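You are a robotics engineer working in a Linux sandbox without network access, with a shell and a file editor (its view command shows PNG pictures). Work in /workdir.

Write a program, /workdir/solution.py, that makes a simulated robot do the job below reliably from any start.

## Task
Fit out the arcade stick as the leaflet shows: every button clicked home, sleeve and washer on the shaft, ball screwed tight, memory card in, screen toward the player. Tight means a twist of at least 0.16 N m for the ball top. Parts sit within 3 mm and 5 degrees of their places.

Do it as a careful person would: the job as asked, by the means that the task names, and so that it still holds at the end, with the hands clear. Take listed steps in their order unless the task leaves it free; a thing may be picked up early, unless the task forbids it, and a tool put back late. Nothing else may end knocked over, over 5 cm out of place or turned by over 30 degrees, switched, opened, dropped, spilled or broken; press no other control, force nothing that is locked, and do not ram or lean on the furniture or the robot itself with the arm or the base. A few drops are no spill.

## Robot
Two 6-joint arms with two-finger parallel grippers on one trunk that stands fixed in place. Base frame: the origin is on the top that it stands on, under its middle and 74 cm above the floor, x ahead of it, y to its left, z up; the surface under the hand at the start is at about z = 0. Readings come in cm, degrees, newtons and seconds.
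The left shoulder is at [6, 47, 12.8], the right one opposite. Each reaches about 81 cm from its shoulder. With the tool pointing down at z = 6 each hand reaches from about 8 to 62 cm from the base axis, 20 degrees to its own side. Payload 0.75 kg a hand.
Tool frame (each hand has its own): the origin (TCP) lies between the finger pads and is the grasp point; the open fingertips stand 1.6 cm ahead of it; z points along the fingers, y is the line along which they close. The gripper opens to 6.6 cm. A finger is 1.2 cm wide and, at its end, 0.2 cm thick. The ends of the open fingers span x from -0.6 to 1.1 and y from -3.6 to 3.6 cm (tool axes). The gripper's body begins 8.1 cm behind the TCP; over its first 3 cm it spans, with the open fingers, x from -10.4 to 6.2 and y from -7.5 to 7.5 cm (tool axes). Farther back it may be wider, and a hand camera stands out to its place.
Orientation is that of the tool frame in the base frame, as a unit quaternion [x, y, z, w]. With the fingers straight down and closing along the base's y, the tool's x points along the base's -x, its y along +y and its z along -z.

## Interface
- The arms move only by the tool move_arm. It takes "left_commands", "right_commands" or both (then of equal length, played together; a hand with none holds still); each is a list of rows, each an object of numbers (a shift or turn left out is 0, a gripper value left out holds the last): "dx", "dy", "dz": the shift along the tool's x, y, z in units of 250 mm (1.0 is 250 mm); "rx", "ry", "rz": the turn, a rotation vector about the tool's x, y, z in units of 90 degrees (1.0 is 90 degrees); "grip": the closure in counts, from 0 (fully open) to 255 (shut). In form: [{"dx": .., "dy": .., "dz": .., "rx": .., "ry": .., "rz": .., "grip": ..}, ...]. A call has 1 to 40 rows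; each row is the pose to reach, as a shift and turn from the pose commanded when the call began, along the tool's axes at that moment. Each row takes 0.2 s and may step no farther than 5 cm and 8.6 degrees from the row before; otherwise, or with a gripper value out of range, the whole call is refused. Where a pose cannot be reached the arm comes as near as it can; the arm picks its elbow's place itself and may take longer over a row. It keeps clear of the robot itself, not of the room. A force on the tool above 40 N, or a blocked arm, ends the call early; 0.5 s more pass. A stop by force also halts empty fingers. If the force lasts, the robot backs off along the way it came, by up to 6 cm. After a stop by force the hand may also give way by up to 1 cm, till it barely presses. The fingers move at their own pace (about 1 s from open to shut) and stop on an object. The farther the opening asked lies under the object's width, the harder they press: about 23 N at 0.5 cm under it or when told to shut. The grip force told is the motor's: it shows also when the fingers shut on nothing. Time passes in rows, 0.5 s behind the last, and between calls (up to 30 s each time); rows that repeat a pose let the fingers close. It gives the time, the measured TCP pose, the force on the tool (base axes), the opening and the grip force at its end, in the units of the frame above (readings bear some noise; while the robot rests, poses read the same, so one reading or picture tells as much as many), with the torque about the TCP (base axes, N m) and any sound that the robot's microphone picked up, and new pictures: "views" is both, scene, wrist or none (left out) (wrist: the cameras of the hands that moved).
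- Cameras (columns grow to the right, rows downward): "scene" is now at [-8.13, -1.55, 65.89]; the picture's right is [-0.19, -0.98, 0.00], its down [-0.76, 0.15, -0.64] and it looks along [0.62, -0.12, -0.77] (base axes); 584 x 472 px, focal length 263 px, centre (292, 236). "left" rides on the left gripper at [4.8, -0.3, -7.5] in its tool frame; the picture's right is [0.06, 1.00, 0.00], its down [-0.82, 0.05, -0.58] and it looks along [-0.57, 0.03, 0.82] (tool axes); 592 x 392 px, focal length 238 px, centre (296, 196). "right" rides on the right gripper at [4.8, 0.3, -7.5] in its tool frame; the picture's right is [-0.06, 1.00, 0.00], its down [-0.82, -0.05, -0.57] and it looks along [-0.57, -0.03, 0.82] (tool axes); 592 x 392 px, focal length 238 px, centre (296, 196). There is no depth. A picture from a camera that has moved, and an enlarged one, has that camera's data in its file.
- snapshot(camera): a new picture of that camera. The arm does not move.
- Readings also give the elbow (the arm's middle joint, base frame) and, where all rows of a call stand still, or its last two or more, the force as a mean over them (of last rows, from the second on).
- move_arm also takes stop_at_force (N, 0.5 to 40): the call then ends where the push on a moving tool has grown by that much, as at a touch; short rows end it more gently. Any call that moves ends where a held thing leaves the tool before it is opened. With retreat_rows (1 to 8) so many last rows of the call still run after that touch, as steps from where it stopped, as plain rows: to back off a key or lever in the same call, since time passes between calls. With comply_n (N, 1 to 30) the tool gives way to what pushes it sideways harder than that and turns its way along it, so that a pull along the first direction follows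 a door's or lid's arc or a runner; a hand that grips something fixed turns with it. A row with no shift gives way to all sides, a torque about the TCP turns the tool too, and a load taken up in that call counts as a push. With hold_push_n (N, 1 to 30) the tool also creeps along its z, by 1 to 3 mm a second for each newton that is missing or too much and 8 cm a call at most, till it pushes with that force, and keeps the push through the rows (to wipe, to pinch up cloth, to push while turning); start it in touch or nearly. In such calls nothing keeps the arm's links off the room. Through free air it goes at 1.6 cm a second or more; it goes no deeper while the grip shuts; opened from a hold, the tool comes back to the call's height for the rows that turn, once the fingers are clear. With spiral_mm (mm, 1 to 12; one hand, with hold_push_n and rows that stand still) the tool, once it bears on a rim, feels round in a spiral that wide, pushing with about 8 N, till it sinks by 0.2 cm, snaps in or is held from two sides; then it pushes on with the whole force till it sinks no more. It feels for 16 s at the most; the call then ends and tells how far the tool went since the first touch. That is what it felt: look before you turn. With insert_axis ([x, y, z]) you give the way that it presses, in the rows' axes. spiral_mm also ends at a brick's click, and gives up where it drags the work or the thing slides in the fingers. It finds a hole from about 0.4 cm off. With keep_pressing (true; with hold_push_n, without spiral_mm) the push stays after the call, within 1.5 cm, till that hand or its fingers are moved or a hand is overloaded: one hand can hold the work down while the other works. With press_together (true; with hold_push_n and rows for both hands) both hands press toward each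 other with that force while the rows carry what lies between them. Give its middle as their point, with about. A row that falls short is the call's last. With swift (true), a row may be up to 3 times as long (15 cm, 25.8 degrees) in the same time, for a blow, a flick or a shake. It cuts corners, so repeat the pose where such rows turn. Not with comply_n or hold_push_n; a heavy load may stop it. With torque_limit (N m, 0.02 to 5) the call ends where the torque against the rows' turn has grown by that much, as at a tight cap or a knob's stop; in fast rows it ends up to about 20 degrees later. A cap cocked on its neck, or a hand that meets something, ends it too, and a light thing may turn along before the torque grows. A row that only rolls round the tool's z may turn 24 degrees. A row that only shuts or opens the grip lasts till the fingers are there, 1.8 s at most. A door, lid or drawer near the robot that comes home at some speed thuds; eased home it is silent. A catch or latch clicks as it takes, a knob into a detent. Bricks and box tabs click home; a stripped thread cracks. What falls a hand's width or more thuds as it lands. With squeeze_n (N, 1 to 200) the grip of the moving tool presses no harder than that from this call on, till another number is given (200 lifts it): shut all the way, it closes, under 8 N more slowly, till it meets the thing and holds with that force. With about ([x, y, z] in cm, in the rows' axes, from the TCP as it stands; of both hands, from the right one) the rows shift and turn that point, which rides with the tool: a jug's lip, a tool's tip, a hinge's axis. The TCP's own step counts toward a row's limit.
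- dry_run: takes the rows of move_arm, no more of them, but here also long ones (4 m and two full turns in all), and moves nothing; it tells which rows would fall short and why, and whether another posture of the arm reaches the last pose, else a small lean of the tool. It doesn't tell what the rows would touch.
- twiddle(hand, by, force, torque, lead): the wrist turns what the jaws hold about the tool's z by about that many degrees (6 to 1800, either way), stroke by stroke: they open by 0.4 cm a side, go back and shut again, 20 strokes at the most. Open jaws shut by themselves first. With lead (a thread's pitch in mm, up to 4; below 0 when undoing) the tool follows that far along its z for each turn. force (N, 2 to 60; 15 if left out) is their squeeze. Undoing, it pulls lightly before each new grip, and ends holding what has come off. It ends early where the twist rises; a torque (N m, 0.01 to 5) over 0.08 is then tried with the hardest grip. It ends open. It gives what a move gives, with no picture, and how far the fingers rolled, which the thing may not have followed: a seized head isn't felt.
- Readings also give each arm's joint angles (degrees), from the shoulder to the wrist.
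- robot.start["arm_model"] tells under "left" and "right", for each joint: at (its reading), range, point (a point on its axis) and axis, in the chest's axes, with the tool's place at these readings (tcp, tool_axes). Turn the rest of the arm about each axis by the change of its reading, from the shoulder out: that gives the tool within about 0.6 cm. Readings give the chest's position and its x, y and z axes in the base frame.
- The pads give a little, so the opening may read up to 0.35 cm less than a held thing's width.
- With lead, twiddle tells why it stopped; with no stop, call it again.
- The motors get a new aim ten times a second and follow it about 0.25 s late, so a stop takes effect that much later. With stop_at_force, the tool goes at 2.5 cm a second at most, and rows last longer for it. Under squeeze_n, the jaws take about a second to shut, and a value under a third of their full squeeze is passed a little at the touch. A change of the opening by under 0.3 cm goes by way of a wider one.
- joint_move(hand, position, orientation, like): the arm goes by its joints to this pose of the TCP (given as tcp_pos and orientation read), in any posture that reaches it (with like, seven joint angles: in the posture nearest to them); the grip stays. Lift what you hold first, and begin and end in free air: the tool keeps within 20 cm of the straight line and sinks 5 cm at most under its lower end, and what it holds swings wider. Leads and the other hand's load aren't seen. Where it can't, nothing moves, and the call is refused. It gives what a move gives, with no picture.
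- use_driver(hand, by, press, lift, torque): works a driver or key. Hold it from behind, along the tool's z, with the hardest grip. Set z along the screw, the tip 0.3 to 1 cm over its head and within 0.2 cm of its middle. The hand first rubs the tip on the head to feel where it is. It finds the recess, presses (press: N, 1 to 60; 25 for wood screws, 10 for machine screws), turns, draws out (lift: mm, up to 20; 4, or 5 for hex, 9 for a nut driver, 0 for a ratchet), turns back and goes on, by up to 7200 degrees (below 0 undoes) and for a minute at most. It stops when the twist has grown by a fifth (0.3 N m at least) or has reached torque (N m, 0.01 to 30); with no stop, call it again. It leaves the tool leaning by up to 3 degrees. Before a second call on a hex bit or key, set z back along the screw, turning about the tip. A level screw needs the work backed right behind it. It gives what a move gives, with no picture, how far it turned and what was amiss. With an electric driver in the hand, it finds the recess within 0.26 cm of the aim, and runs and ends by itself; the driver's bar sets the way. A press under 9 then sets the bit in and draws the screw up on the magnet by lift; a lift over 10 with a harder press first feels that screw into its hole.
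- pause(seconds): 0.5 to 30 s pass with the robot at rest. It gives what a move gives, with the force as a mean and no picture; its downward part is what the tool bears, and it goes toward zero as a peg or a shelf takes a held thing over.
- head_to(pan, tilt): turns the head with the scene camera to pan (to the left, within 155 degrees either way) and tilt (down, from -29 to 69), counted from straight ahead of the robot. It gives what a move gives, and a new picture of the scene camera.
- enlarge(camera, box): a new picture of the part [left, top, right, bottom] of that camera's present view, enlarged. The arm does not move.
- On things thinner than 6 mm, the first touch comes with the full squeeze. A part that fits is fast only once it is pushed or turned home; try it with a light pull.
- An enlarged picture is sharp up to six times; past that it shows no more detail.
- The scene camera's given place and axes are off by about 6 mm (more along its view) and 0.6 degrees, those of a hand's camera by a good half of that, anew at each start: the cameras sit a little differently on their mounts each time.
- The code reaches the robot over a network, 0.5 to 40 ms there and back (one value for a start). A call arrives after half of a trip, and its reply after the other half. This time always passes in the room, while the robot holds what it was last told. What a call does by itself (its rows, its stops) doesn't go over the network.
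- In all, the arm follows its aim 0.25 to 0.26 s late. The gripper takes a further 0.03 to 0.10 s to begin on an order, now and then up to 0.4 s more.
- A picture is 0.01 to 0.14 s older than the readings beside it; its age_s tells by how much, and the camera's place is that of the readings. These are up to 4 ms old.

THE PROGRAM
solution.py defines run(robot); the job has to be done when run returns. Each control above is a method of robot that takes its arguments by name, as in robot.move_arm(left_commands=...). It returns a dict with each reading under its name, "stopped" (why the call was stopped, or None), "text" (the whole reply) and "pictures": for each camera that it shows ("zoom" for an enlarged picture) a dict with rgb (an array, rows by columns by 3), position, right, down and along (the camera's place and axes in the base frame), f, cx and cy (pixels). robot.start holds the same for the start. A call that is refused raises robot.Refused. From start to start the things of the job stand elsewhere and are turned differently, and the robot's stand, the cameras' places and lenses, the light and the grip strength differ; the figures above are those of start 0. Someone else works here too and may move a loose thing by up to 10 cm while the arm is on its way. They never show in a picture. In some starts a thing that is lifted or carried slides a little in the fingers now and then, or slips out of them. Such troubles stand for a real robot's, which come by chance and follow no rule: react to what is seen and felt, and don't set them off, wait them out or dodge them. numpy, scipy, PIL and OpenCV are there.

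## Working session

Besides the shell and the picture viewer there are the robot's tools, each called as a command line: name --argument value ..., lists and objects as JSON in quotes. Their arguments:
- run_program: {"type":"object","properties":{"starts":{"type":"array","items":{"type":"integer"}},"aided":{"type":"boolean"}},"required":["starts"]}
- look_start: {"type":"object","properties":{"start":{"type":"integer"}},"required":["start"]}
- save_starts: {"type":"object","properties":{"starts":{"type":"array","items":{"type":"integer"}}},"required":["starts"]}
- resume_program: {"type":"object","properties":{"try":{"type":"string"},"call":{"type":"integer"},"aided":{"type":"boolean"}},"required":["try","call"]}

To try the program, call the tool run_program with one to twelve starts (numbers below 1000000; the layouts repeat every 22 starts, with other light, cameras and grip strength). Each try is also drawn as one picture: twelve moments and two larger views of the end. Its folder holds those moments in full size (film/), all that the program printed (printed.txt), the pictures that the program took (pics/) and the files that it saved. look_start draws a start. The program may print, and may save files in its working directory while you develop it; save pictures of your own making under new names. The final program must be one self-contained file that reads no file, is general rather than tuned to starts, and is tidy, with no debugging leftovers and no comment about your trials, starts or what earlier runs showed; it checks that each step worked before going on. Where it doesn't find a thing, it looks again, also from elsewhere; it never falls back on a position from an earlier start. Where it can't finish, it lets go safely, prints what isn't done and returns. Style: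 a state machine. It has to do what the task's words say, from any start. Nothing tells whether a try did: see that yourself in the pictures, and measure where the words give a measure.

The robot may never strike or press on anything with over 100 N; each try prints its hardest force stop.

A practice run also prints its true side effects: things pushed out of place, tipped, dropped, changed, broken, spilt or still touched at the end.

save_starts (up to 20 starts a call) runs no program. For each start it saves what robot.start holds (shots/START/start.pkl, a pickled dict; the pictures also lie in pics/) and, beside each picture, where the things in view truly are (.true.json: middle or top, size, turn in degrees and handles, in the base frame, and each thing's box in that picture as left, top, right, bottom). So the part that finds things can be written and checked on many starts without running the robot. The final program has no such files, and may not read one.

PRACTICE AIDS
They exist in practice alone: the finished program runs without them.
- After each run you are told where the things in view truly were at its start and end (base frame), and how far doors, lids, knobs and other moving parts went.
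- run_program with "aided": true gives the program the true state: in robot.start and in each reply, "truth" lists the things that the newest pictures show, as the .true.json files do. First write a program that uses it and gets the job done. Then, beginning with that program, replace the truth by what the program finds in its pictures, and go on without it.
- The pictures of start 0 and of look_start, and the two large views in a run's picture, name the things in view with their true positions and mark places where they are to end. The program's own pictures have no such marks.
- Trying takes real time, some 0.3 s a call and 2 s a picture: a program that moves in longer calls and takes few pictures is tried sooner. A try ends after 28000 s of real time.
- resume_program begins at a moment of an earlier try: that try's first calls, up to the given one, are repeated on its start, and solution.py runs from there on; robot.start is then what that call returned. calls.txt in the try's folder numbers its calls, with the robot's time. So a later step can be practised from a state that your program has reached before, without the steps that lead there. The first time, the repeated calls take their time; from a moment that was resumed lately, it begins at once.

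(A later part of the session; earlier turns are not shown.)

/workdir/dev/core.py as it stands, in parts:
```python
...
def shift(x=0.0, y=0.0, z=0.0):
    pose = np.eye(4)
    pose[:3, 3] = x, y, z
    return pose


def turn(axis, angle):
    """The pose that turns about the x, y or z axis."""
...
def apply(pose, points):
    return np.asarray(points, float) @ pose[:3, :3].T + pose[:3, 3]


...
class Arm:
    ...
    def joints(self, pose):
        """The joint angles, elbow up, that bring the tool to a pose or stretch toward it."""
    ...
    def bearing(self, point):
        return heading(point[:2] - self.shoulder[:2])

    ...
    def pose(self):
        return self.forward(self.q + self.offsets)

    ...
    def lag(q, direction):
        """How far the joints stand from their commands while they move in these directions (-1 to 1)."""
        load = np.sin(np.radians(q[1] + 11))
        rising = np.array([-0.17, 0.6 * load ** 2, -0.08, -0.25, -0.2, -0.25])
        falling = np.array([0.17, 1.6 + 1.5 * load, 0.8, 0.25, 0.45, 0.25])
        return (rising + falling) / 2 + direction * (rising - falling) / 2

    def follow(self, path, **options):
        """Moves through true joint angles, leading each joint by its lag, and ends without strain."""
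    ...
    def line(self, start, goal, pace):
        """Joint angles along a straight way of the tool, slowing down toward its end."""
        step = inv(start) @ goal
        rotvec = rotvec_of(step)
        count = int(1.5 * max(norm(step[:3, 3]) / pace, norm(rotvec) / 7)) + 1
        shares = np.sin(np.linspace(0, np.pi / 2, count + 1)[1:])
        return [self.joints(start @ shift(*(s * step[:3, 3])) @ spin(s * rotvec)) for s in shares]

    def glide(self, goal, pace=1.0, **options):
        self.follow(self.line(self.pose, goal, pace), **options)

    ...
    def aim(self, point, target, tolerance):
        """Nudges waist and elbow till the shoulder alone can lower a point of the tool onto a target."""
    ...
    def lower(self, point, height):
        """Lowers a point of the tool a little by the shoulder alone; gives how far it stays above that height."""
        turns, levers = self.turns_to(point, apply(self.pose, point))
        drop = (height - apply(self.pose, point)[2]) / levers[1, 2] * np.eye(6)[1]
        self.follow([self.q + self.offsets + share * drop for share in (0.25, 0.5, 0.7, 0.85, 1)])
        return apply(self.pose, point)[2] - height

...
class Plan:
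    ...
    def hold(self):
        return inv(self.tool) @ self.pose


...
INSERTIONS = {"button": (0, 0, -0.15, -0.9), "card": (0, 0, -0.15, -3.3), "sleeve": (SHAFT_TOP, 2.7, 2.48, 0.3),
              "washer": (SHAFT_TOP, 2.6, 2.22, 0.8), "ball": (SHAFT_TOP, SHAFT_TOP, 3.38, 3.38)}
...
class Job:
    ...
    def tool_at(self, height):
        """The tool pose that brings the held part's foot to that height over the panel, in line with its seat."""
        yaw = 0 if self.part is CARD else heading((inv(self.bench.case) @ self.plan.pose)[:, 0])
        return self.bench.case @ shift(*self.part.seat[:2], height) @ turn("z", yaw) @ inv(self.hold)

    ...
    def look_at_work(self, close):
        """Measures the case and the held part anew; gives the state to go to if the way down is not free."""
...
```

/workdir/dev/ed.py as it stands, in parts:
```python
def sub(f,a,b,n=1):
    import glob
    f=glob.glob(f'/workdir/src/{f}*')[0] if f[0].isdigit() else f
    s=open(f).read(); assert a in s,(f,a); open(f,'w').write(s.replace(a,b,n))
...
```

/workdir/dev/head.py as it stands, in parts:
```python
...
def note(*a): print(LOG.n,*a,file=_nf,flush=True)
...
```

```bash
cd /workdir && cat build.sh brief.py notes.sh resume.py py && cat dev/head.py && cat dev/off.py && cat dev/ed.py && ls dev runs | head -150
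```

```text
#!/bin/bash
# build.sh dev [tail.py] : development build with logging; build.sh : the plain build (lines marked #dev are left out)
cd /workdir; cat src/*.py > dev/core.py
if [ -n "$1" ]; then shift; cp dev/core.py solution.py; printf '\n\n' >> solution.py; cat dev/head.py "$@" >> solution.py; else grep -v '#dev' dev/core.py > solution.py; fi
python3 -m py_compile solution.py
python3 dev/lint.py
#!/usr/bin/env python3
"""one line per part: the states gone through"""
import sys,glob,re
for pat in sys.argv[1:]:
  for r in sorted(glob.glob(f'runs/{pat}*')):
    print(r); cur=None; out=[]
    for l in open(r+'/notes.txt'):
        m=re.match(r'(\d+) == (\w+) (.*) (left|right) ([\d.]+)',l)
        if m:
            if m[3]!=cur: cur=m[3]; out.append([f'  {m[1]} {cur.split()[0]}:'])
            out[-1].append(m[2].lower()+('(L)' if m[4]=='left' and m[2]!='CHOOSE' else ''))
        elif '!!' in l: out[-1].append('!!'+l.split('blocked')[1].strip()[:60])
    plain=0
    for o in out:
        s=' '.join(x for x in o[1:] if x!='choose'); s=re.sub(r'(\b\S+)( \1(?= |$))+',lambda m:f'{m[1]}*{m[0].count(" ")+1}',s)
        if s.replace('prepare survey calibrate ','') in ('grasp carry insert press check','grasp carry insert check','examine grasp carry insert press check'): plain+=1
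        else: print(o[0],s[:400])
    print('  plain:',plain)
#!/bin/bash
# notes.sh RUN FROM TO [grep pattern]
awk -v a=$2 -v b=$3 '$1>=a && $1<=b' /workdir/runs/$1/notes.txt | grep -E "${4:-.}" | sed -E 's/ +/ /g; s/\[ /[/g; s/, /,/g' | cut -c1-${W:-170}
#!/usr/bin/env python3
"""resume.py RUN CALL [tail.py]: builds a development solution.py that goes on from the last state begun at or before that call"""
import sys,pickle,base64,subprocess
run,n=sys.argv[1],int(sys.argv[2]); S=[]
with open(f'runs/{run}/states.pkl','rb') as f:
    try:
        while True: S.append(pickle.load(f))
    except EOFError: pass
s=[x for x in S if x['n']<=n][-1]; s=[x for x in S if x['n']==s['n'] and x['part']==s['part']][0]; print('call',s['n'],s['state'],s['part'])
open('/tmp/resume_tail.py','w').write(f'''
SAVED=pickle.loads(__import__('base64').b64decode({base64.b64encode(pickle.dumps(s))!r}))
def restore(robot):
    s=SAVED; N={{p.name:p for p in STEPS}}
    def init(a,robot,side): a.robot,a.side,a.sounds=robot,side,''; a.__dict__.update(s['arms'][side]); a.read(robot.start)
    Arm.__init__=init; j=Job(robot); b=j.bench
    b.case,b.leaflet,b.holder=s['case'],s['leaflet'],s['holder']; b.loose={{N[k]:T for k,T in s['loose'].items()}}; b.fitted=[N[k] for k in s['fitted']]; b.cover(*[N[s['part']]]*(s['state'] in('PRESS','CHECK')))
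    j.part,j.hold,j.arm=N[s['part']],s['hold'],j.arms[s['side']=='right']; j.__dict__.update(s.get('job',{{}}))
    if s.get('plan'): j.plan=Plan(0,j.arm,*s['plan'])
    return j
def go(j):
    j.prepare=lambda:State[SAVED['state']]; j.run()
def run(robot):
    robot=Log(robot); robot.start=robot.pause(seconds=0.5); go(restore(robot))
''')
subprocess.run(['./build.sh','dev','/tmp/resume_tail.py',*sys.argv[3:]])
#!/bin/bash
cd /workdir; cat src/*.py > dev/core.py; PYTHONPATH=/workdir/dev:$PYTHONPATH exec python3 "$@"
import pickle, json, os, time
np.set_printoptions(suppress=True,linewidth=200,precision=2)
class Log:
    def __init__(s, robot):
        s._r=robot; s.start=robot.start; s.Refused=robot.Refused; s.n=0
        s.f=open('log.pkl','wb'); s._put('start',{},robot.start)
        global LOG; LOG=s
    def _put(s,name,kw,r):
        d={k:v for k,v in r.items() if k!='pictures'}
        d['pictures']={c:{k:v for k,v in p.items() if k!='rgb'} for c,p in (r.get('pictures') or {}).items()}
        s.truth=r.get('truth') or getattr(s,'truth',[])
        pickle.dump((s.n,name,kw,d),s.f); s.f.flush()
        os.makedirs('my',exist_ok=True)
        for c,p in (r.get('pictures') or {}).items():
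            cv2.imwrite(f'my/{s.n:04d}_{c}.png',p['rgb'][:,:,::-1],[cv2.IMWRITE_PNG_COMPRESSION,1])
            json.dump({k:np.asarray(v).tolist() for k,v in p.items() if k!='rgb'},open(f'my/{s.n:04d}_{c}.json','w'))
    def __getattr__(s,name):
        def call(**kw):
            try:
                r=getattr(s._r,name)(**kw)
            except s.Refused as e:
                s.n+=1; s._put(name,kw,{'refused':str(e),'text':''}); raise
            s.n+=1; s._put(name,kw,r); return r
        return call
_nf=open('notes.txt','w')
def note(*a): print(LOG.n,*a,file=_nf,flush=True)
def tru(A,part): return [(t['centre'],t['yaw'],t.get('tilt')) for t in LOG.truth if part.name in t['name']]
def keep_held(A,hold,part): pickle.dump((A.mount,hold,A.opening,part.name),open(f'my/{LOG.n:04d}.pkl','wb'))
_cf=open('states.pkl','wb')
def checkpoint(j,state):
    b=j.bench
    pickle.dump(dict(n=LOG.n,state=state.name,part=j.part.name,side=j.arm.side,hold=j.hold,case=b.case,leaflet=b.leaflet,holder=b.holder,loose={p.name:T for p,T in b.loose.items()},fitted=[p.name for p in b.fitted],
      plan=j.plan and (j.plan.tool,j.plan.opening,j.plan.pose),job={k:v for k,v in j.__dict__.items() if isinstance(v,(bool,int,float,np.ndarray))},
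      arms={a.side:{k:getattr(a,k) for k in ('offsets','calibrated','balance','mount','given_mount','command','q','shoulder','opening')} for a in j.arms}),_cf); _cf.flush()
def P(T): return np.r_[T[:3,3],swing(UP*np.sign(T[2,2]),T[:3,2])[:2]]
"""offline helpers"""
import sys, json, pickle, glob, os, time
sys.path.insert(0,'/workdir/dev')
from core import *
import core
np.set_printoptions(suppress=True,precision=2,linewidth=220)
def pic(f):
    p=json.load(open(f[:-4]+'.json')); p['rgb']=cv2.imread(f)[:,:,::-1].copy(); return p
def load(run):
    out=[]
    with open(run+'/log.pkl','rb') as f:
        while True:
            try: out.append(pickle.load(f))
            except EOFError: return out
def save(f,rgb): cv2.imwrite(f,np.clip(rgb,0,255).astype(np.uint8)[:,:,::-1])
def tile(ims,cols):
    h=max(i.shape[0] for i in ims);w=max(i.shape[1] for i in ims); M=np.zeros((-(-len(ims)//cols)*h,cols*w,3),np.float32)
    for k,i in enumerate(ims): M[k//cols*h:k//cols*h+i.shape[0],k%cols*w:k%cols*w+i.shape[1]]=i
    return M
def truths(run):
    T={}
    for n,_,_,r in load(run):
        for t in r.get('truth',[]):
            k=t['name'].replace('large ','').replace('small ','').replace(' button','').replace('shaft ','').replace('dust ','').replace('memory card','card').replace(' top','').replace('arcade stick ','')
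            if k=='leaflet' and abs(t['centre'][1])>35: continue
            T.setdefault(k,t)
    return T
core.note=print
def draw(v,part,pose,im=None,col=(255,255,0)):
    im=v.rgb.copy() if im is None else im
    for q in v.project(outline(v,part,pose)[0]): cv2.circle(im,tuple(np.round(q).astype(int)),1,col,-1)
    return im
PARTS={p.name:p for p in STEPS}
def heldview(run,n):
    mount,hold,op,name=pickle.load(open(f'{run}/my/{n:04d}.pkl','rb')); v=View.of(pic(f'{run}/my/{n:04d}_zoom.png')); v.pose=mount
    return v,PARTS[name],hold,op
def heldim(run,n):
    v,part,hold,op=heldview(run,n); im=draw(v,part,hold)
    for q in v.project(finger_edges(op)[0][::3]): cv2.circle(im,tuple(np.round(q).astype(int)),1,(0,255,255),-1)
    return im
def moves(run):
    last={}
    for n,name,kw,r in load(run):
        for t in r.get('truth',[]):
            k=t['name']
            if k=='leaflet' or 'centre' not in t: continue
            x=np.r_[t['centre'],t.get('tilt',0)/30]
            if k in last and np.abs(x-last[k][1]).max()>0.15: print(' ',k,last[k][0],'->',n,last[k][1][:3],x[:3],t.get('tilt'))
            last[k]=(n,x)
def states(run):
    S=[]
    with open(f'runs/{run}/states.pkl','rb') as f:
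        try:
            while True: S.append(pickle.load(f))
        except EOFError: return S
core.P=lambda T: np.r_[T[:3,3],swing(UP*np.sign(T[2,2]),T[:3,2])[:2]]; P=core.P; core.tru=lambda *a:''
def world(run,n,S=None):
    """bench and arms as known when the state containing call n began"""
    s=[x for x in (S or states(run)) if x['n']<n][-1]; b=Bench(); arms={}
    b.case,b.leaflet,b.holder=s['case'],s['leaflet'],s['holder']; b.loose={PARTS[k]:T for k,T in s['loose'].items()}; b.fitted=[PARTS[k] for k in s['fitted']]; b.cover(*[PARTS[s['part']]]*(s['state'] in('PRESS','CHECK')))
    for side,d in s['arms'].items(): a=arms[side]=Arm.__new__(Arm); a.side=side; a.__dict__.update(d)
    return s,b,arms
def handview(run,n,S=None):
    s,b,arms=world(run,n,S); A=arms[s['side']]; v=A.view_of(pic(glob.glob(f'runs/{run}/my/{n:04d}_*.png')[0]))
    if A.balance is not None: v.rgb*=A.balance
    return v,b,A,s
def drawcase(v,case,marks,im=None,k=2):
    im=cv2.resize((v.rgb/255).clip(0,1)**.75*255,None,fx=k,fy=k) if im is None else im
    found,t,_=marks.match(replace(v,rgb=cv2.GaussianBlur(v.rgb,(0,0),.6)),case,2)
    for q,f in zip(v.project(apply(case,marks.points)),found): cv2.circle(im,tuple(np.round((q+.5)*k-.5).astype(int)),1,(0,255,0) if f else (255,0,255),-1)
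    return im
def sub(f,a,b,n=1):
    import glob
    f=glob.glob(f'/workdir/src/{f}*')[0] if f[0].isdigit() else f
    s=open(f).read(); assert a in s,(f,a); open(f,'w').write(s.replace(a,b,n))
def between(f,a,b,new):
    import glob
    f=glob.glob(f'/workdir/src/{f}*')[0]
    s=open(f).read(); i=s.index(a); j=s.index(b,i+1); open(f,'w').write(s[:i]+new+s[j:])
dev:
__pycache__
bundle.py
bundle2.py
chk_calib.py
chk_case.py
chk_case2.py
chk_rec.py
chk_survey.py
core.py
core_old.py
ed.py
fingerfit.py
head.py
lag2.py
lagfit.py
lib0.py
lint.py
off.py
profilefit.py
surveys.pkl
t1.py
t10.py
t11.py
t2.py
t3.py
t4.py
t5.py
t6.py
t7.py
t8.py
t9.py
vis0.py
x0.py

runs:
002_start0
003_start22
003_start3
003_start31
003_start9
004_start1
005_start10
005_start2
006_start10
007_start0
007_start1
007_start10
007_start2
007_start3
007_start4
007_start5
007_start6
007_start7
007_start8
007_start9
008_start3
009_start0
009_start1
009_start5
009_start7
010_start5
011_start7
012_start7
013_start7
014_start1
014_start5
014_start7
015_start0
016_start0
017_start5
017_start7
018_start5
019_start5
020_start9
021_start3
021_start5
022_start5
023_start5
024_start1
024_start3
024_start5
024_start7
025_start5
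026_start5
027_start0
027_start10
027_start2
027_start29
027_start4
027_start6
027_start8
027_start9
028_start0
```

```bash
cd /workdir && cat dev/t10.py dev/t11.py; W=170 ./notes.sh 027_start0 400 470
```

```text
def go(j):
    A=j.arm; part=j.part; clear,close,free=INSERTIONS[part.kind]
    for k in range(10):
        nudge=apply(turn('z',k*137),[0.12*(k>0),0,0])
        A.glide(j.tool_at(clear+0.6)); j.look_at_work(True); A.glide(j.tool_at(close+0.5,nudge),0.3)
        foot=j.hold[:3,3]; target=apply(j.tool_at(close,nudge),foot)
        r=A.lower(foot,target[2]-0.35); note('T lowered',nudge[:2],j.at(),A.force,tru(A,part))
        for radius in (0.08,0.14,0.2):
            if j.at()[2]<close-0.25: break
            A.follow([A.joints(j.tool_at(close-0.4,nudge+p)) for p in [*ring(radius,0,10),*ring(radius,0,10)[:2],np.zeros(3)]])
            note('T   circle',radius,j.at(),A.force,tru(A,part))
    A.glide(j.tool_at(clear+3))
def go(j):
    A=j.arm; part=j.part; clear,mouth,entered,free=INSERTIONS[part.kind]
    for k in range(16):
        nudge=apply(turn('z',k*137),[0.08,0,0])
        A.glide(j.tool_at(clear+0.6),0.4); j.look_at_work(True)
        low=unit((A.pose[:3,1],A.pose[:3,0],-A.pose[:3,1],-A.pose[:3,0])[k%4]*[1,1,0])
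        def pose(off,h,tilt):
            T=j.tool_at(mouth+h); return shift(*(nudge+off*low))@spin(tilt*np.cross(UP,low),(T@j.hold)[:3,3])@T
        A.glide(pose(0.22,0.5,10),0.3); A.glide(pose(0.22,-0.25,10),0.15); a=j.at()
        A.follow([A.joints(pose(o,-0.4,10)) for o in np.linspace(0.22,-0.2,8)]); b=j.at()
        A.follow([A.joints(pose(-0.2*s,-0.8+0.4*s,10*s)) for s in np.linspace(1,0,8)]); j.eyes.hand_view(A)
        note('T',('+y','+x','-y','-x')[k%4],'hold',P(j.hold)[3:],a[:3],b[:3],j.at()[:3],A.force,tru(A,part)[0][0][2],tru(A,part)[0][2])
    A.glide(j.tool_at(clear+3))
400 gripped [0.07 0.09 0.13 0.32 -0.13] 3.71 3.8 hold [0.38 0.02 1.28 0.05 0.35]
402 held [0.46 0.01 1.26 -0.47 1.47] 0.98 3.71
402 == CARRY washer right 547.8
402 carry 0.3 [34.62 -17.42 7.69 1.34 -0.28] [45.58 14.98 99.81 0.83 64.06 -58.6 ]
404 held [0.46 0.02 1.27 -0.2 0.53] 0.98 3.71
404 == INSERT washer right 552.0
407 held [0.46 0.02 1.28 -0.11 -0.13] 0.97 3.71
408 aimed [-0.1 -0.04 3.09 -0.22 0.06]
409 lowered [-0.14 -0.07 2.54 0.24 -0.29] [-1.8 -1. 5.6] [([35.4,-17.6,8.0],-46.0,1)]
410 circled 0.08 [-0.16 -0.13 2.54 -0.52 0.6 ] [-0.1 -0.7 5.3] [([35.4,-17.6,8.0],-46.0,1)]
411 circled 0.14 [-0.12 -0.16 2.54 -0.83 0.39] [0. 1.1 5.2] [([35.4,-17.5,8.0],-46.0,1)]
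412 circled 0.2 [-0.12 -0.1 2.55 -0.54 0.76] [0.5 0.2 3.7] [([35.4,-17.6,8.0],-46.0,1)]
412 == INSERT washer right 568.5
415 held [0.46 0.02 1.28 -0.26 0.53] 0.97 3.71
416 aimed [-0.06 -0.03 3.06 0.02 0.12]
417 lowered [-0.04 -0.03 2.54 0.57 -0.3 ] [-0.6 -0.5 3.3] [([35.3,-17.7,8.0],-46.0,1)]
418 circled 0.08 [-0.17 -0.15 2.57 -0.76 0.59] [-0.6 -0.6 4.2] [([35.4,-17.6,8.0],-46.0,1)]
419 circled 0.14 [-0.09 -0.04 2.58 -0.63 0.77] [1.1 0.8 2.9] [([35.4,-17.7,8.0],-46.0,1)]
420 circled 0.2 [-0.12 -0.16 2.54 -0.91 0.41] [0.9 0.6 4.7] [([35.4,-17.5,8.0],-46.0,1)]
420 == INSERT washer right 584.9
423 held [0.47 0.02 1.27 -0.45 1.63] 0.97 3.71
429 aimed [-0.08 -0.06 3.06 -0.38 0.09]
430 lowered [-0.09 -0.07 2.56 0.26 -0.4 ] [-2.6 -3.1 5.6] [([35.3,-17.6,8.0],-46.0,1)]
431 circled 0.08 [-0.18 -0.15 2.57 -0.52 0.65] [-2.4 -2.2 5.2] [([35.4,-17.6,8.0],-46.0,1)]
432 circled 0.14 [-0.15 -0.13 2.56 -0.75 0.54] [-0.5 0.3 5.6] [([35.4,-17.6,8.0],-46.0,1)]
433 circled 0.2 [-0.19 -0.13 2.56 -0.53 0.81] [-1.1 1.3 9.9] [([35.4,-17.6,8.0],-46.0,1)]
433 == INSERT washer right 605.0
436 held [0.47 0.02 1.26 -0.6 2.73] 0.95 3.71
441 aimed [-0.1 -0.03 3.01 -0.03 -0.15]
442 lowered [-0.03 -0.01 2.54 0.36 -0.59] [-2.5 -2.3 3.4] [([35.3,-17.7,8.0],-45.0,1)]
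443 circled 0.08 [-0.2 -0.12 2.56 -0.7 0.67] [-2.2 -1.6 5.9] [([35.4,-17.6,8.0],-45.0,1)]
444 circled 0.14 [-0.2 -0.11 2.56 -0.61 0.75] [0.7 0. 6.3] [([35.4,-17.6,8.0],-46.0,1)]
445 circled 0.2 [-0.19 -0.12 2.55 -0.74 0.41] [-1.4 -0.7 7.4] [([35.4,-17.6,8.0],-46.0,1)]
445 == INSERT washer right 624.3
448 held [0.47 0.02 1.25 -0.75 3.57] 0.95 3.71
449 aimed [-0.06 -0.04 2.98 -0.1 0.03]
450 lowered [-0.07 -0.1 2.56 0.1 -0.27] [-2.1 -1.2 4.1] [([35.3,-17.6,8.0],-46.0,1)]
451 circled 0.08 [-0.21 -0.18 2.32 -0.48 0.48] [0.5 2. 8.2] [([35.5,-17.5,7.9],-45.0,6)]
452 circled 0.14 [-0.05 -0.07 2.35 -0.55 0.39] [0.8 0.7 1.7] [([35.3,-17.6,8.0],-45.0,6)]
453 circled 0.2 [-0.13 -0.08 2.36 -0.57 0.55] [-0.9 -0.5 2. ] [([35.4,-17.6,8.0],-45.0,5)]
453 == PUT_DOWN washer right 640.8
455 held [0.46 0.03 1.13 -4.33 7.2 ] 0.97 3.67
457 down 1.07 0.12 [-1. -0.4 6.1]
458 down 0.8 0.37 [-4.6 -0.7 7.5]
458 put [44.13 -47.97 0.39 0.96 -0.32] [-0.01 -0.02 1. ]
460 == CHOOSE washer right 655.2
460 choose 0.3 right 0.0 [44.38 -47.97 1.96 0. -0. ]
460 == GRASP washer right 655.2
462 locate True 1.0 1.0 [44.12 -48.15 -0.18 0.96 -0.32] [([44.8,-47.8,0.1],-148.0,0)]
464 locate False 0 1.0 [44.12 -48.13 -0.16 0. 0. ] [([44.8,-47.8,0.1],-148.0,0)]
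470 gripped [0.15 -0.03 0.02 -0.08 -0.24] 3.6 3.8 hold [0.41 0.03 1.61 -0.08 0.24]
```

```bash
cd /workdir && cat dev/lag2.py; cat > /tmp/e.py <<'E'
from ed import *
sub('40','rising = np.array([-0.17, 0.6 * load ** 2, -0.08, -0.25, -0.2, -0.25])','rising = np.array([-0.17, 0.6 * load ** 2, -0.08, -0.19, -0.25, -0.25])')
sub('40','falling = np.array([0.17, 1.6 + 1.5 * load, 0.8, 0.25, 0.45, 0.25])','falling = np.array([0.17, 1.6 + 1.5 * load, 0.69, 0.16, 0.28, 0.25])')
E
./py /tmp/e.py
cat > dev/t12.py <<'E'
def go(j):
    A=j.arm; part=j.part; clear,mouth,entered,free=INSERTIONS[part.kind]
    for k in range(24):
        nudge=apply(turn('z',k*137),[0.09,0,0]); press,amp=[(0.15,0.2),(0.3,0.2),(0.2,0.3)][k%3]
        A.glide(j.tool_at(clear+0.6),0.4)
        if k%2==0: j.look_at_work(True)
        at=lambda h: shift(*nudge)@j.tool_at(h)
        A.glide(at(mouth+0.55),0.3); foot=j.hold[:3,3]
        A.aim(foot,apply(at(mouth),foot),0.05); A.lower(foot,apply(at(mouth-0.35),foot)[2]); a=j.at()[:3]; out=[]
        touch=a[2]
        for _ in range(3):
            if j.at()[2]<mouth-0.22: break
            R=turn('z',A.bearing(A.pose[:3,3])); n=16
            pts=[(x,amp*np.sin(i*np.pi/2),0) for i,x in enumerate(np.linspace(-0.2,0.17,2*n+1))]
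            A.glide(shift(*apply(R,[-0.3,0,0]))@at(touch+0.3),0.3); s=j.at()[:3]
            A.follow(A.line(A.pose,shift(*apply(R,pts[0]))@at(touch-press),0.25)+[A.joints(shift(*apply(R,p))@at(touch-press)) for p in pts]); b=j.at()[:3]; f=A.force
            A.glide(at(mouth-0.45),0.3); out+=['|',b,f,j.at()[:3]]
        note('T',press,amp,'ok' if j.at()[2]<mouth-0.22 else 'FAIL',a,*out)
    A.glide(j.tool_at(clear+3))
E
./resume.py 027_start0 404 dev/t12.py
```

```text
from off import *
def calls(run,side):
    S=states(run); A=world(run,10**6,S)[2][side]; A.sounds=''; cmd=None; out=[]
    for n,name,kw,r in load('runs/'+run):
        if side+'_tcp_pos' not in r: continue
        q0=A.q; A.read(r)
        if name=='joint_move' and kw['hand']==side:
            cmd=shift(*kw['position']); cmd[:3,:3]=Rotation.from_quat(kw['orientation']).as_matrix()
        elif name=='move_arm' and side+'_commands' in kw and cmd is not None:
            Ps=[cmd@shift(25*w['dx'],25*w['dy'],25*w['dz'])@spin([90*w['rx'],90*w['ry'],90*w['rz']]) for w in kw[side+'_commands']]
            C=np.array([A.joints(p) for p in [cmd]+Ps]); cmd=A.reading if r['stopped'] else Ps[-1]
            st=[s for s in S if s['n']<n][-1]
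            out.append(dict(n=n,C=C,q0=q0,q=A.q,state=st['state'],part=st['part'],f=A.force,t=r['clock']))
    return out
if __name__=='__main__':
  for run in sys.argv[2:]:
    D=[]
    for c in calls(run,sys.argv[1]):
        C=c['C']
        if len(C)<5 or c['state'] not in('GRASP','CARRY','CALIBRATE','EXAMINE') or abs(C[-2]-C[-3]).max()>1e-3 or abs(C[-1]-C[-2]).max()<1e-3: continue
        goal=C[-1]+Arm.lag(C[-1],0); goal=C[-1]+Arm.lag(goal,0); d=(C[-2]-C[-1])/(Arm.lag(goal,0)-Arm.lag(goal,1)); D.append((c['q']-goal,d))
    if not D: continue
    e,d=np.array(D).transpose(1,0,2)
    mad=lambda x:np.median(abs(x-np.median(x)))*1.5
    print(run,len(e),'up',np.array([np.median(e[d[:,j]>.9,j]) for j in range(5)]),'dn',np.array([np.median(e[d[:,j]<-.9,j]) for j in range(5)]),'sd',np.array([(mad(e[d[:,j]>.9,j])+mad(e[d[:,j]<-.9,j]))/2 for j in range(5)]))
call 404 INSERT washer
```

resume_program --try "027_start0" --call 404 --aided true

```text
start 0: the program ran to its end; ended at 1014 s after 219 calls; force stops 0; side effects: stick washer is still touched; picture: runs/029_start0/film.png
truly, at the start (base frame, cm): arcade stick case middle [26.4, -18.9, 4.5], turned 179.0 degrees; shaft sleeve middle [36.0, 13.1, 1.3], turned -81.0 degrees; dust washer middle [25.0, -3.0, 1.9], turned -89.0 degrees; memory card middle [33.3, 17.3, 3.3], turned 4.0 degrees; large red button middle [43.9, -41.3, 1.5], turned -6.0 degrees; large yellow button middle [48.3, -21.7, 1.5], turned 59.0 degrees; large green button middle [36.5, -37.3, 1.5], turned -29.0 degrees; large blue button middle [41.8, -3.7, 1.5], turned 20.0 degrees; large white button middle [47.4, -31.8, 1.5], turned -69.0 degrees; large purple button middle [16.5, -38.0, 1.5], turned -53.0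 degrees; small orange button middle [37.5, 1.7, 1.5], turned 71.0 degrees; small pink button middle [47.1, -8.2, 1.5], turned -80.0 degrees; ball top middle [47.7, -1.9, 1.6], turned 18.0 degrees; red scrap tray middle [41.3, 34.0, 1.3], turned -90.0 degrees; new fan middle [28.3, 35.5, 2.8], turned -90.0 degrees; fan holder middle [28.3, 35.5, 0.9], turned -90.0 degrees
truly, at the end (base frame, cm): arcade stick case middle [26.4, -18.9, 4.5], turned 180.0 degrees; shaft sleeve middle [35.2, -17.8, 6.6], turned -83.0 degrees; dust washer middle [35.2, -17.6, 11.9], turned -45.0 degrees; memory card middle [28.5, -25.1, 5.0], turned 180.0 degrees; large red button middle [25.6, -14.3, 4.6], turned 18.0 degrees; large yellow button middle [21.8, -15.5, 4.6], turned 53.0 degrees; large green button middle [18.0, -15.5, 4.6], turned 16.0 degrees; large blue button middle [24.9, -18.3, 4.6], turned 34.0 degrees; large white button middle [21.1, -19.5, 4.6], turned -69.0 degrees; large purple button middle [17.3, -19.5, 4.6], turned -30.0 degrees; small orange button middle [19.5, -25.0, 4.6], turned 75.0 degrees; small pink button middle [15.7, -25.0, 4.6], turned -61.0 degrees; ball top middle [47.7, -1.9, 1.6], turned 18.0 degrees; peg holder middle [25.0, -3.0, 1.2], turned -89.0 degrees; new fan middle [28.3, 35.5, 2.8], turned -90.0 degrees; fan holder middle [28.3, 35.5, 0.9], turned -90.0 degrees
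```

```bash
cd /workdir && W=230 ./notes.sh 029_start0 0 999 ' T |held'
```

```text
4 held [0.46 0.02 1.28 -0.12 -0.03] 0.98 3.71
9 T 0.15 0.2 ok [-0.07 0.02 2.56] | [-0.04 -0.07 2.36] [-3.3 -3.4 -1.1] [-0.03 -0.02 2.11]
18 T 0.3 0.2 ok [0.05 -0.07 2.56] | [-0.03 -0.03 2.14] [0.2 -1.8 0.7] [-0.02 -0.04 2.08]
21 held [0.46 0.02 1.28 -0.12 1.8 ] 0.97 3.71
26 T 0.2 0.3 ok [0. 0.08 2.56] | [-0.04 -0.03 2.21] [-2.2 -1.6 -0.6] [-0.04 0.02 2.11]
33 T 0.15 0.2 ok [-0.12 -0.09 2.58] | [-0.04 -0.02 2.31] [-0.2 -2.9 -1.2] [-0.03 -0.01 2.15]
36 held [0.46 0.02 1.27 -0.15 0.57] 0.95 3.71
40 T 0.3 0.2 ok [0.11 0.07 2.31]
46 T 0.2 0.3 ok [-0.09 0.07 2.55] | [-0.03 0.01 2.17] [-3.8 -2.7 -1.2] [-0.03 0.02 2.02]
49 held [0.45 0.02 1.25 -0.25 -7.13] 0.97 3.71
62 T 0.15 0.2 ok [0.1 -0.11 2.55] | [-0.11 -0.16 2.59] [0.2 -1.4 2.5] [-0.12 -0.19 2.46] | [-0. -0.05 2.3 ] [-1.1 -1.9 -0.2] [0.04 -0.05 2.18]
74 T 0.3 0.2 ok [0.05 0.1 2.47] | [-0.01 0.02 2.46] [-2.4 -3. 0.1] [0.03 -0.02 2.42] | [-0.03 0.01 2.07] [-0.5 0.6 1. ] [0.04 0.05 2.03]
77 held [0.45 0.02 1.15 -2.4 -16.47] 0.95 3.69
84 T 0.2 0.3 ok [-0.06 -0.06 2.55] | [0. -0.05 2.25] [-3.3 -3.8 -1.1] [-0.01 -0.04 2.18]
91 T 0.15 0.2 ok [0.09 0.03 2.49] | [-0.03 -0.02 2.29] [-0.8 -3.9 -1. ] [0.11 -0.06 2.09]
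94 held [0.46 0.02 1.14 -3.15 -15.72] 0.94 3.69
98 T 0.3 0.2 ok [0.02 0.02 2.36]
105 T 0.2 0.3 ok [-0.01 -0.11 2.56] | [-0.03 -0.04 2.29] [-1.3 -3.6 -1. ] [-0.02 -0.05 2.1 ]
108 held [0.46 0.02 1.14 -3.38 -15.64] 0.97 3.69
114 T 0.15 0.2 ok [0.1 0.06 2.54] | [-0.04 -0.01 2.39] [-2.1 -3.4 -1.6] [0.13 0.06 1.97]
121 T 0.3 0.2 ok [-0.11 0.02 2.57] | [-0.03 -0.05 2.14] [-2.1 -3. -0.8] [-0.06 0.05 2.11]
124 held [0.46 0.02 1.14 -3.34 -15.98] 0.94 3.69
133 T 0.2 0.3 ok [0.02 -0.07 2.55] | [-0.04 -0.02 2.31] [-1.3 -2.4 -1.4] [0.02 -0.04 2.16]
139 T 0.15 0.2 ok [0.07 0.12 2.14]
142 held [0.46 0.02 1.14 -3.36 -14.73] 0.95 3.69
147 T 0.3 0.2 ok [-0.11 -0.12 2.56] | [-0.02 -0.01 2.2 ] [-2.3 -2.4 -1. ] [-0.03 -0.03 2.06]
154 T 0.2 0.3 ok [0.08 -0.05 2.56] | [-0.02 -0.01 2.31] [0.2 -1.1 -0.5] [0.1 -0.03 2.06]
157 held [0.46 0.02 1.14 -3.48 -15.14] 0.97 3.69
162 T 0.15 0.2 ok [-0.01 0.07 2.54] | [-0.01 0.01 2.31] [-1.5 -0.8 -1.4] [0. 0.14 1.96]
171 T 0.3 0.2 ok [0.02 -0.11 2.55] | [-0.03 -0. 2.14] [-0.3 -0.4 -0.2] [-0.02 -0.01 2.18]
174 held [0.46 0.02 1.14 -3.64 -14.67] 0.95 3.69
184 T 0.2 0.3 ok [0.11 0.07 2.54] | [-0.08 0. 2.25] [-1.5 -0.8 -0.7] [0.03 0.02 2.13]
192 T 0.15 0.2 ok [-0.06 -0.01 2.56] | [-0.04 -0.02 2.32] [-1.6 -3.4 -1.6] [-0.06 0.01 2.2 ]
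195 held [0.46 0.02 1.13 -3.64 -16.47] 0.95 3.69
205 T 0.3 0.2 ok [0.23 0.03 2.57] | [-0.04 -0.03 2.16] [-1.2 -0.6 1. ] [0.01 -0.04 2.13]
218 T 0.2 0.3 ok [-0.02 0.06 2.55] | [-0.11 0.02 2.58] [-0.4 0.8 3. ] [-0.08 0.06 2.55] | [-0.06 0.02 2.37] [-0.1 -0.4 0.5] [-0.02 0.14 2.09]
```

```bash
cd /workdir && grep -n '==' runs/027_start9/notes.txt | grep sleeve | head -8; W=150 ./notes.sh 027_start9 0 2000 | awk '/CHOOSE sleeve/{f=1} f' | head -40; echo; W=150 ./notes.sh 027_start10 0 2000 | awk '/CHOOSE white/{f=1} f' | head -16
```

```text
252:311 == CHOOSE sleeve right 403.9
254:311 == GRASP sleeve right 403.9
259:326 == PUT_DOWN sleeve right 430.7
267:337 == CHOOSE sleeve right 453.0
269:337 == GRASP sleeve right 453.0
274:347 == PUT_DOWN sleeve right 466.1
282:357 == CHOOSE sleeve right 480.2
284:357 == GRASP sleeve right 480.2
311 == CHOOSE sleeve right 403.9
311 choose 18.1 right 1.5 [8.56 7.73 1.89 2.96 9.55]
311 == GRASP sleeve right 403.9
314 locate True 0.95 0.95 [10.21 7.07 0.6 -26.66 -85.96] [([9.1,7.5,0.7],73.0,90)]
316 locate False 0 0.95 [10.15 7.13 0.67 -26.46 -86.02] [([9.1,7.5,0.7],73.0,90)]
324 gripped [-0.02 0.15 0.28 0.43 -0.11] 1.2 1.4 hold [-1.79 -0.15 1.06 0.01 79.98]
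326 held [-2.1 -0.03 1.64 3.31 73.69] 0.67 1.2
326 == PUT_DOWN sleeve right 430.7
329 held [-1.83 0. 0.99 1.34 79.19] 0.73 1.2
331 down 1.18 0.01 [2.7 -0.1 -0.2]
332 down 0.89 0.0 [-1.2 0.1 -0.6]
333 down 0.59 -0.02 [-0.9 0.7 -0.3]
334 down 0.3 0.13 [-2.4 0.1 -1.3]
335 down 0.0 0.4 [-0.7 0.4 8.6]
335 put [45.53 -47.92 0.32 -3.95 89.26] [-1. -0.04 -0.01]
337 == CHOOSE sleeve right 453.0
337 choose 16.3 right 0.0 [43.88 -47.99 1.34 0. -0. ]
337 == GRASP sleeve right 453.0
339 locate True 1.0 1.0 [45.54 -47.97 0.24 -1.94 89.33] [([44.5,-47.8,0.7],92.0,90)]
341 locate False 0 0.91 [45.56 -47.94 0.23 -2.13 89.97] [([44.5,-47.8,0.7],92.0,90)]
345 gripped [0.04 0.15 0.15 -0.08 0.27] 1.2 1.4 hold [-1.61 -0.14 1.19 0.1 89.72]
347 held [-1.66 -0.02 1.01 -0.1 87.34] 0.8 1.2
347 == PUT_DOWN sleeve right 466.1
349 held [-1.65 -0.01 1. 0.19 87.95] 0.75 1.2
351 down 1.16 0.07 [-1.5 0.2 0.2]
352 down 0.87 -0.03 [-0.2 -0.7 -1.4]
353 down 0.58 0.06 [-0.8 0.2 -1.3]
354 down 0.29 0.18 [-2.6 -0.2 3.6]
355 down 0.0 0.43 [-0.6 -0.1 8.2]
355 put [45.54 -47.97 0.35 0.3 89.36] [-1. 0. -0.01]
357 == CHOOSE sleeve right 480.2
357 choose 16.3 right 0.0 [43.89 -47.96 1.37 -0. -0. ]
357 == GRASP sleeve right 480.2
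359 locate True 0.97 0.97 [45.54 -48.01 0.21 1.05 89.35] [([44.5,-47.8,0.7],89.0,90)]
361 locate False 0 0.88 [45.58 -48.01 0.24 -1.78 -89.98] [([44.5,-47.8,0.7],89.0,90)]
367 gripped [0.06 0.14 0.15 0.24 0.25] 1.2 1.4 hold [-1.59 -0.14 1.19 0.15 89.74]
369 held [-1.59 -0.05 1.05 -1.1 88.61] 0.81 1.2
369 == PUT_DOWN sleeve right 494.1
371 held [-1.58 -0.05 1.05 -1.21 89.56] 0.84 1.2
373 down 1.14 0.02 [0.6 -0.3 -1.3]

43 == CHOOSE white button right 65.4
43 choose 0.3 right 0.3 [51.24 -33.48 3.04 0. -0. ]
43 == GRASP white button right 65.4
45 locate True 0.99 0.99 [51.38 -33.45 0.05 0. 0. ] [([51.4,-33.2,1.5],156.0,0)]
47 locate False 0 0.96 [51.4 -33.45 0.03 0.02 -0.01] [([51.4,-33.2,1.5],156.0,0)]
50 gripped [0.02 -0.11 0.04 -0.19 0.21] 3.2 3.35 hold [0.13 0.01 3.11 0.22 -0.2 ]
52 held [0.08 0.01 3.06 -0.26 0.6 ] 0.74 3.2
52 == CARRY white button right 81.0
52 carry 0.0 [23.24 -18.93 7.67 0.43 -0.48] [58.58 1.53 118.47 -0.22 59.37 -1.2 ]
53 !! blocked stopped in row 9 (right hand): the held thing left the tool; the commanded pose is now the measured one
53 == RECOVER white button right 83.4
55 == SURVEY white button right 85.5
62 survey True {'yellow': [42.5,-34.2,-0.0],'green ': [16.6,-34.8,-0.0],'orange': [35.5,-35.1,-0.0],'red bu': [26.7,-38.1,-0.1],'blue b': [41.3,-41.5,
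62 == CHOOSE white button right 91.5
62 == SEARCH white button right 91.5
64 == CHOOSE white button right 100.9
```

```bash
cd /workdir && for r in 027_start0 027_start29; do W=150 ./notes.sh $r 0 2000 | awk '/CARRY ball/{f=1} f' | grep -v '==' | grep -v 'free twist' | head -42; done
```

```text
544 carry 0.5 [34.75 -17.65 9.76 -0.94 -0.12] [45.95 14.4 96.39 -0.79 69.81 -50.19]
546 held [0.09 0.01 1.79 0.01 -0.86] 0.91 3.24
549 held [0.12 0.01 1.74 0.01 -0.86] 0.94 3.24
552 aimed [-0.06 0. 4.14 -0.22 0.05]
553 lowered [0.08 0.02 3.32 0.57 -0.79] [-2.1 -1.3 -5. ] [([35.2,-17.7,10.3],70.0,0)]
554 first stroke [-0.15 0.19 3.1 1.74 0.3 ] [1.1 -2.1 0.2] [([35.2,-17.7,10.2],-38.0,0)]
556 held [0.23 0.01 1.61 0.01 -0.86] 0.89 3.17
556 pulled [-0.05 0.06 3.22 1.87 -0.35] [0.3 -1.2 -12.7] [([35.1,-17.8,10.4],-38.0,0)]
559 over_seat [0.04 0.02 0.58 -0.01 -0.01] 0.92
563 stroke True 0.02191595610354477 [-4.1 -4.4 1. ] [([35.1,-18.4,10.2],104.0,0)]
566 over_seat [0.02 0.01 0.5 0.06 -0.03] 0.95
569 stroke False -0.06833356347648238 [-0.3 3.5 0. ] [([35.2,-18.3,10.2],52.0,0)]
572 over_seat [-0.01 -0.05 0.4 -0.03 0.01] 0.95
591 twists [0.03 0.06 0.03 0.03 -0.01 0.08 0.03 0.05 0.03 0.06 0.03 0.07 0.04 0.07 0.03 0.02] [([35.2,-18.3,10.2],8.0,0)]
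594 over_seat [0.04 0.01 0.44 0.04 0.04] 0.92
597 stroke False -0.06951146674987575 [0.1 0.4 -0.5] [([35.3,-18.0,10.1],-53.0,0)]
600 over_seat [-0.02 -0.07 0.33 -0.01 -0.02] 0.86
619 twists [0.02 0. 0.02 0.06 0.04 0.06 0.03 0.03 0.05 0.07 0.06 0.05 0.02 0.06 0.01 0.02] [([35.3,-18.0,10.1],-97.0,0)]
622 over_seat [0.03 0.01 0.43 0.03 -0. ] 0.95
625 stroke True 0.04174630720276542 [-2.4 -2.4 -1.4] [([35.3,-18.0,10.0],-31.0,0)]
628 over_seat [0.03 0.01 0.34 0.01 0.01] 0.97
631 stroke False -0.07772240997459598 [2.4 0.9 -0.8] [([35.4,-17.8,10.0],-95.0,0)]
634 over_seat [-0.02 -0.06 0.22 0.01 0.02] 0.94
653 twists [0.01 0.01 0.03 0.02 0.03 0.02 0.02 0.04 0.04 0.02 0.07 0.05 0.04 0.05 0.06 0.08] [([35.4,-17.8,10.0],-135.0,0)]
656 over_seat [0.02 0.01 0.33 -0.04 0. ] 0.98
660 stroke False -0.08644009572603073 [2.5 1.6 0.4] [([35.5,-17.4,10.0],-172.0,0)]
663 over_seat [-0.02 -0.06 0.2 -0.01 0.02] 0.91
682 twists [0.06 0.05 0.04 0.05 0.04 0.06 0.01 0.08 0.01 0.06 0.07 0.09 0.09 0.06 0.09 0.11] [([35.5,-17.4,10.0],120.0,0)]
685 over_seat [0.03 0.01 0.3 0.01 -0.02] 0.95
688 stroke True 0.06179116416071925 [2.5 0.8 -0.9] [([35.5,-17.4,9.9],-178.0,0)]
691 over_seat [0.02 0.01 0.22 0.01 -0.02] 0.97
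694 stroke True 0.05229163605908237 [0.2 -2.3 -1.1] [([35.5,-17.3,9.8],-114.0,0)]
697 over_seat [0.03 0. 0.13 0.02 -0.01] 0.97
700 stroke True 0.05083869529177553 [0.5 -0.7 -2.8] [([35.6,-17.2,9.7],-46.0,0)]
703 over_seat [0.02 0.01 0.05 0.01 0.02] 0.97
706 stroke False -0.11953935488899567 [-2.7 -0.8 0.7] [([35.6,-17.1,9.7],69.0,0)]
709 over_seat [-0.03 -0.02 -0.09 0.05 -0. ] 0.91
717 twists [0.2 0.29 0.3 0.29 0.32 0.52] [([35.6,-17.1,9.7],57.0,0)]
721 over_seat [-0.03 -0. -0.14 -0.01 0.02] 0.83
721 check -0.13608354005557555 [([35.6,-17.1,9.7],57.0,0)]
511 carry 4.4 [26.78 -4.31 10.03 -0. 0.23] [-67.88 44.81 44.95 -0.21 90.33 -80.72]
513 held [0.11 0.02 1.9 0.08 -0.23] 0.81 3.24
516 held [0.11 0.01 1.9 0.08 -0.23] 0.88 3.24
518 aimed [0.05 0. 3.92 -0.12 0.06]
519 !! blocked stopped in row 5 (left hand): the force on the tool passed its limit at 40 N (the readings are from after the stop); the commanded pose
521 held [0.11 0.02 1.98 0.08 -0.23] 0.78 3.24
522 carry 4.7 [26.16 -4.63 9.97 0.08 0.19] [-68.62 45.09 44.56 -0.15 90.5 -81.73]
524 held [0.12 0.01 1.91 0.08 -0.23] 0.78 3.24
527 held [0.11 0.01 1.93 0.08 -0.23] 0.91 3.24
527 aimed [0.05 0.06 3.88 0.03 0.01]
528 lowered [0.01 0. 3.4 -0.44 0.75] [-2.8 5.9 -2. ] [([26.9,-4.4,10.3],69.0,0)]
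529 circled 0.08 [0.06 0.04 3.37 0.32 -0.41] [1.7 -6.3 7.7] [([26.9,-4.4,10.3],69.0,0)]
530 first stroke [0.16 -0.03 2.84 -0.1 -0.56] [1.7 -7.4 4.8] [([26.9,-4.4,10.2],-38.0,0)]
532 held [0.16 0. 1.47 0.08 -0.23] 0.78 3.08
532 pulled [0.03 0.05 3.33 -0.25 -0.02] [0. 0.1 -8.3] [([26.9,-4.4,10.2],-38.0,0)]
535 over_seat [-0.03 0.02 0.58 -0.01 0.02] 0.77
538 stroke True 0.02076972756165129 [-0.1 -4.1 6.2] [([26.9,-4.4,10.2],23.0,0)]
541 over_seat [-0.03 0.02 0.48 -0.03 -0.01] 0.77
544 stroke True 0.006374898430152429 [-3. 6.1 -4.7] [([26.9,-4.4,10.1],88.0,0)]
547 over_seat [-0.02 0.01 0.43 -0.04 0.07] 0.8
549 stroke True 0.014311967153773692 [0.1 -2.4 1.2] [([26.9,-4.4,10.0],151.0,0)]
552 over_seat [-0.02 0.02 0.33 0.02 -0. ] 0.78
555 stroke True 0.03130830398068031 [-2.2 4.5 -0.3] [([26.9,-4.4,9.9],-148.0,0)]
558 over_seat [-0.03 0.01 0.22 -0.02 0.03] 0.84
561 stroke True 0.02159994558824706 [-1.7 -0.5 -0.2] [([26.9,-4.4,9.8],-85.0,0)]
564 over_seat [-0.03 0.02 0.15 -0.03 0.01] 0.81
566 stroke True 0.04161617677364882 [-2.2 5.7 -0.3] [([26.9,-4.4,9.7],-24.0,0)]
569 over_seat [-0.03 0.02 0.06 -0.03 0.02] 0.91
571 stroke False -0.14146470684670776 [-1.5 2.5 0.1] [([26.9,-4.4,9.7],60.0,0)]
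574 over_seat [-0.02 0. 0.08 -0. 0.01] 0.78
581 twists [0.28 0.34 0.4 0.27 0.34] [([26.9,-4.4,9.7],55.0,0)]
585 over_seat [-0.04 0.02 0.05 0. 0.02] 0.84
585 check 0.048812308293563866 [([26.9,-4.4,9.7],55.0,0)]
```

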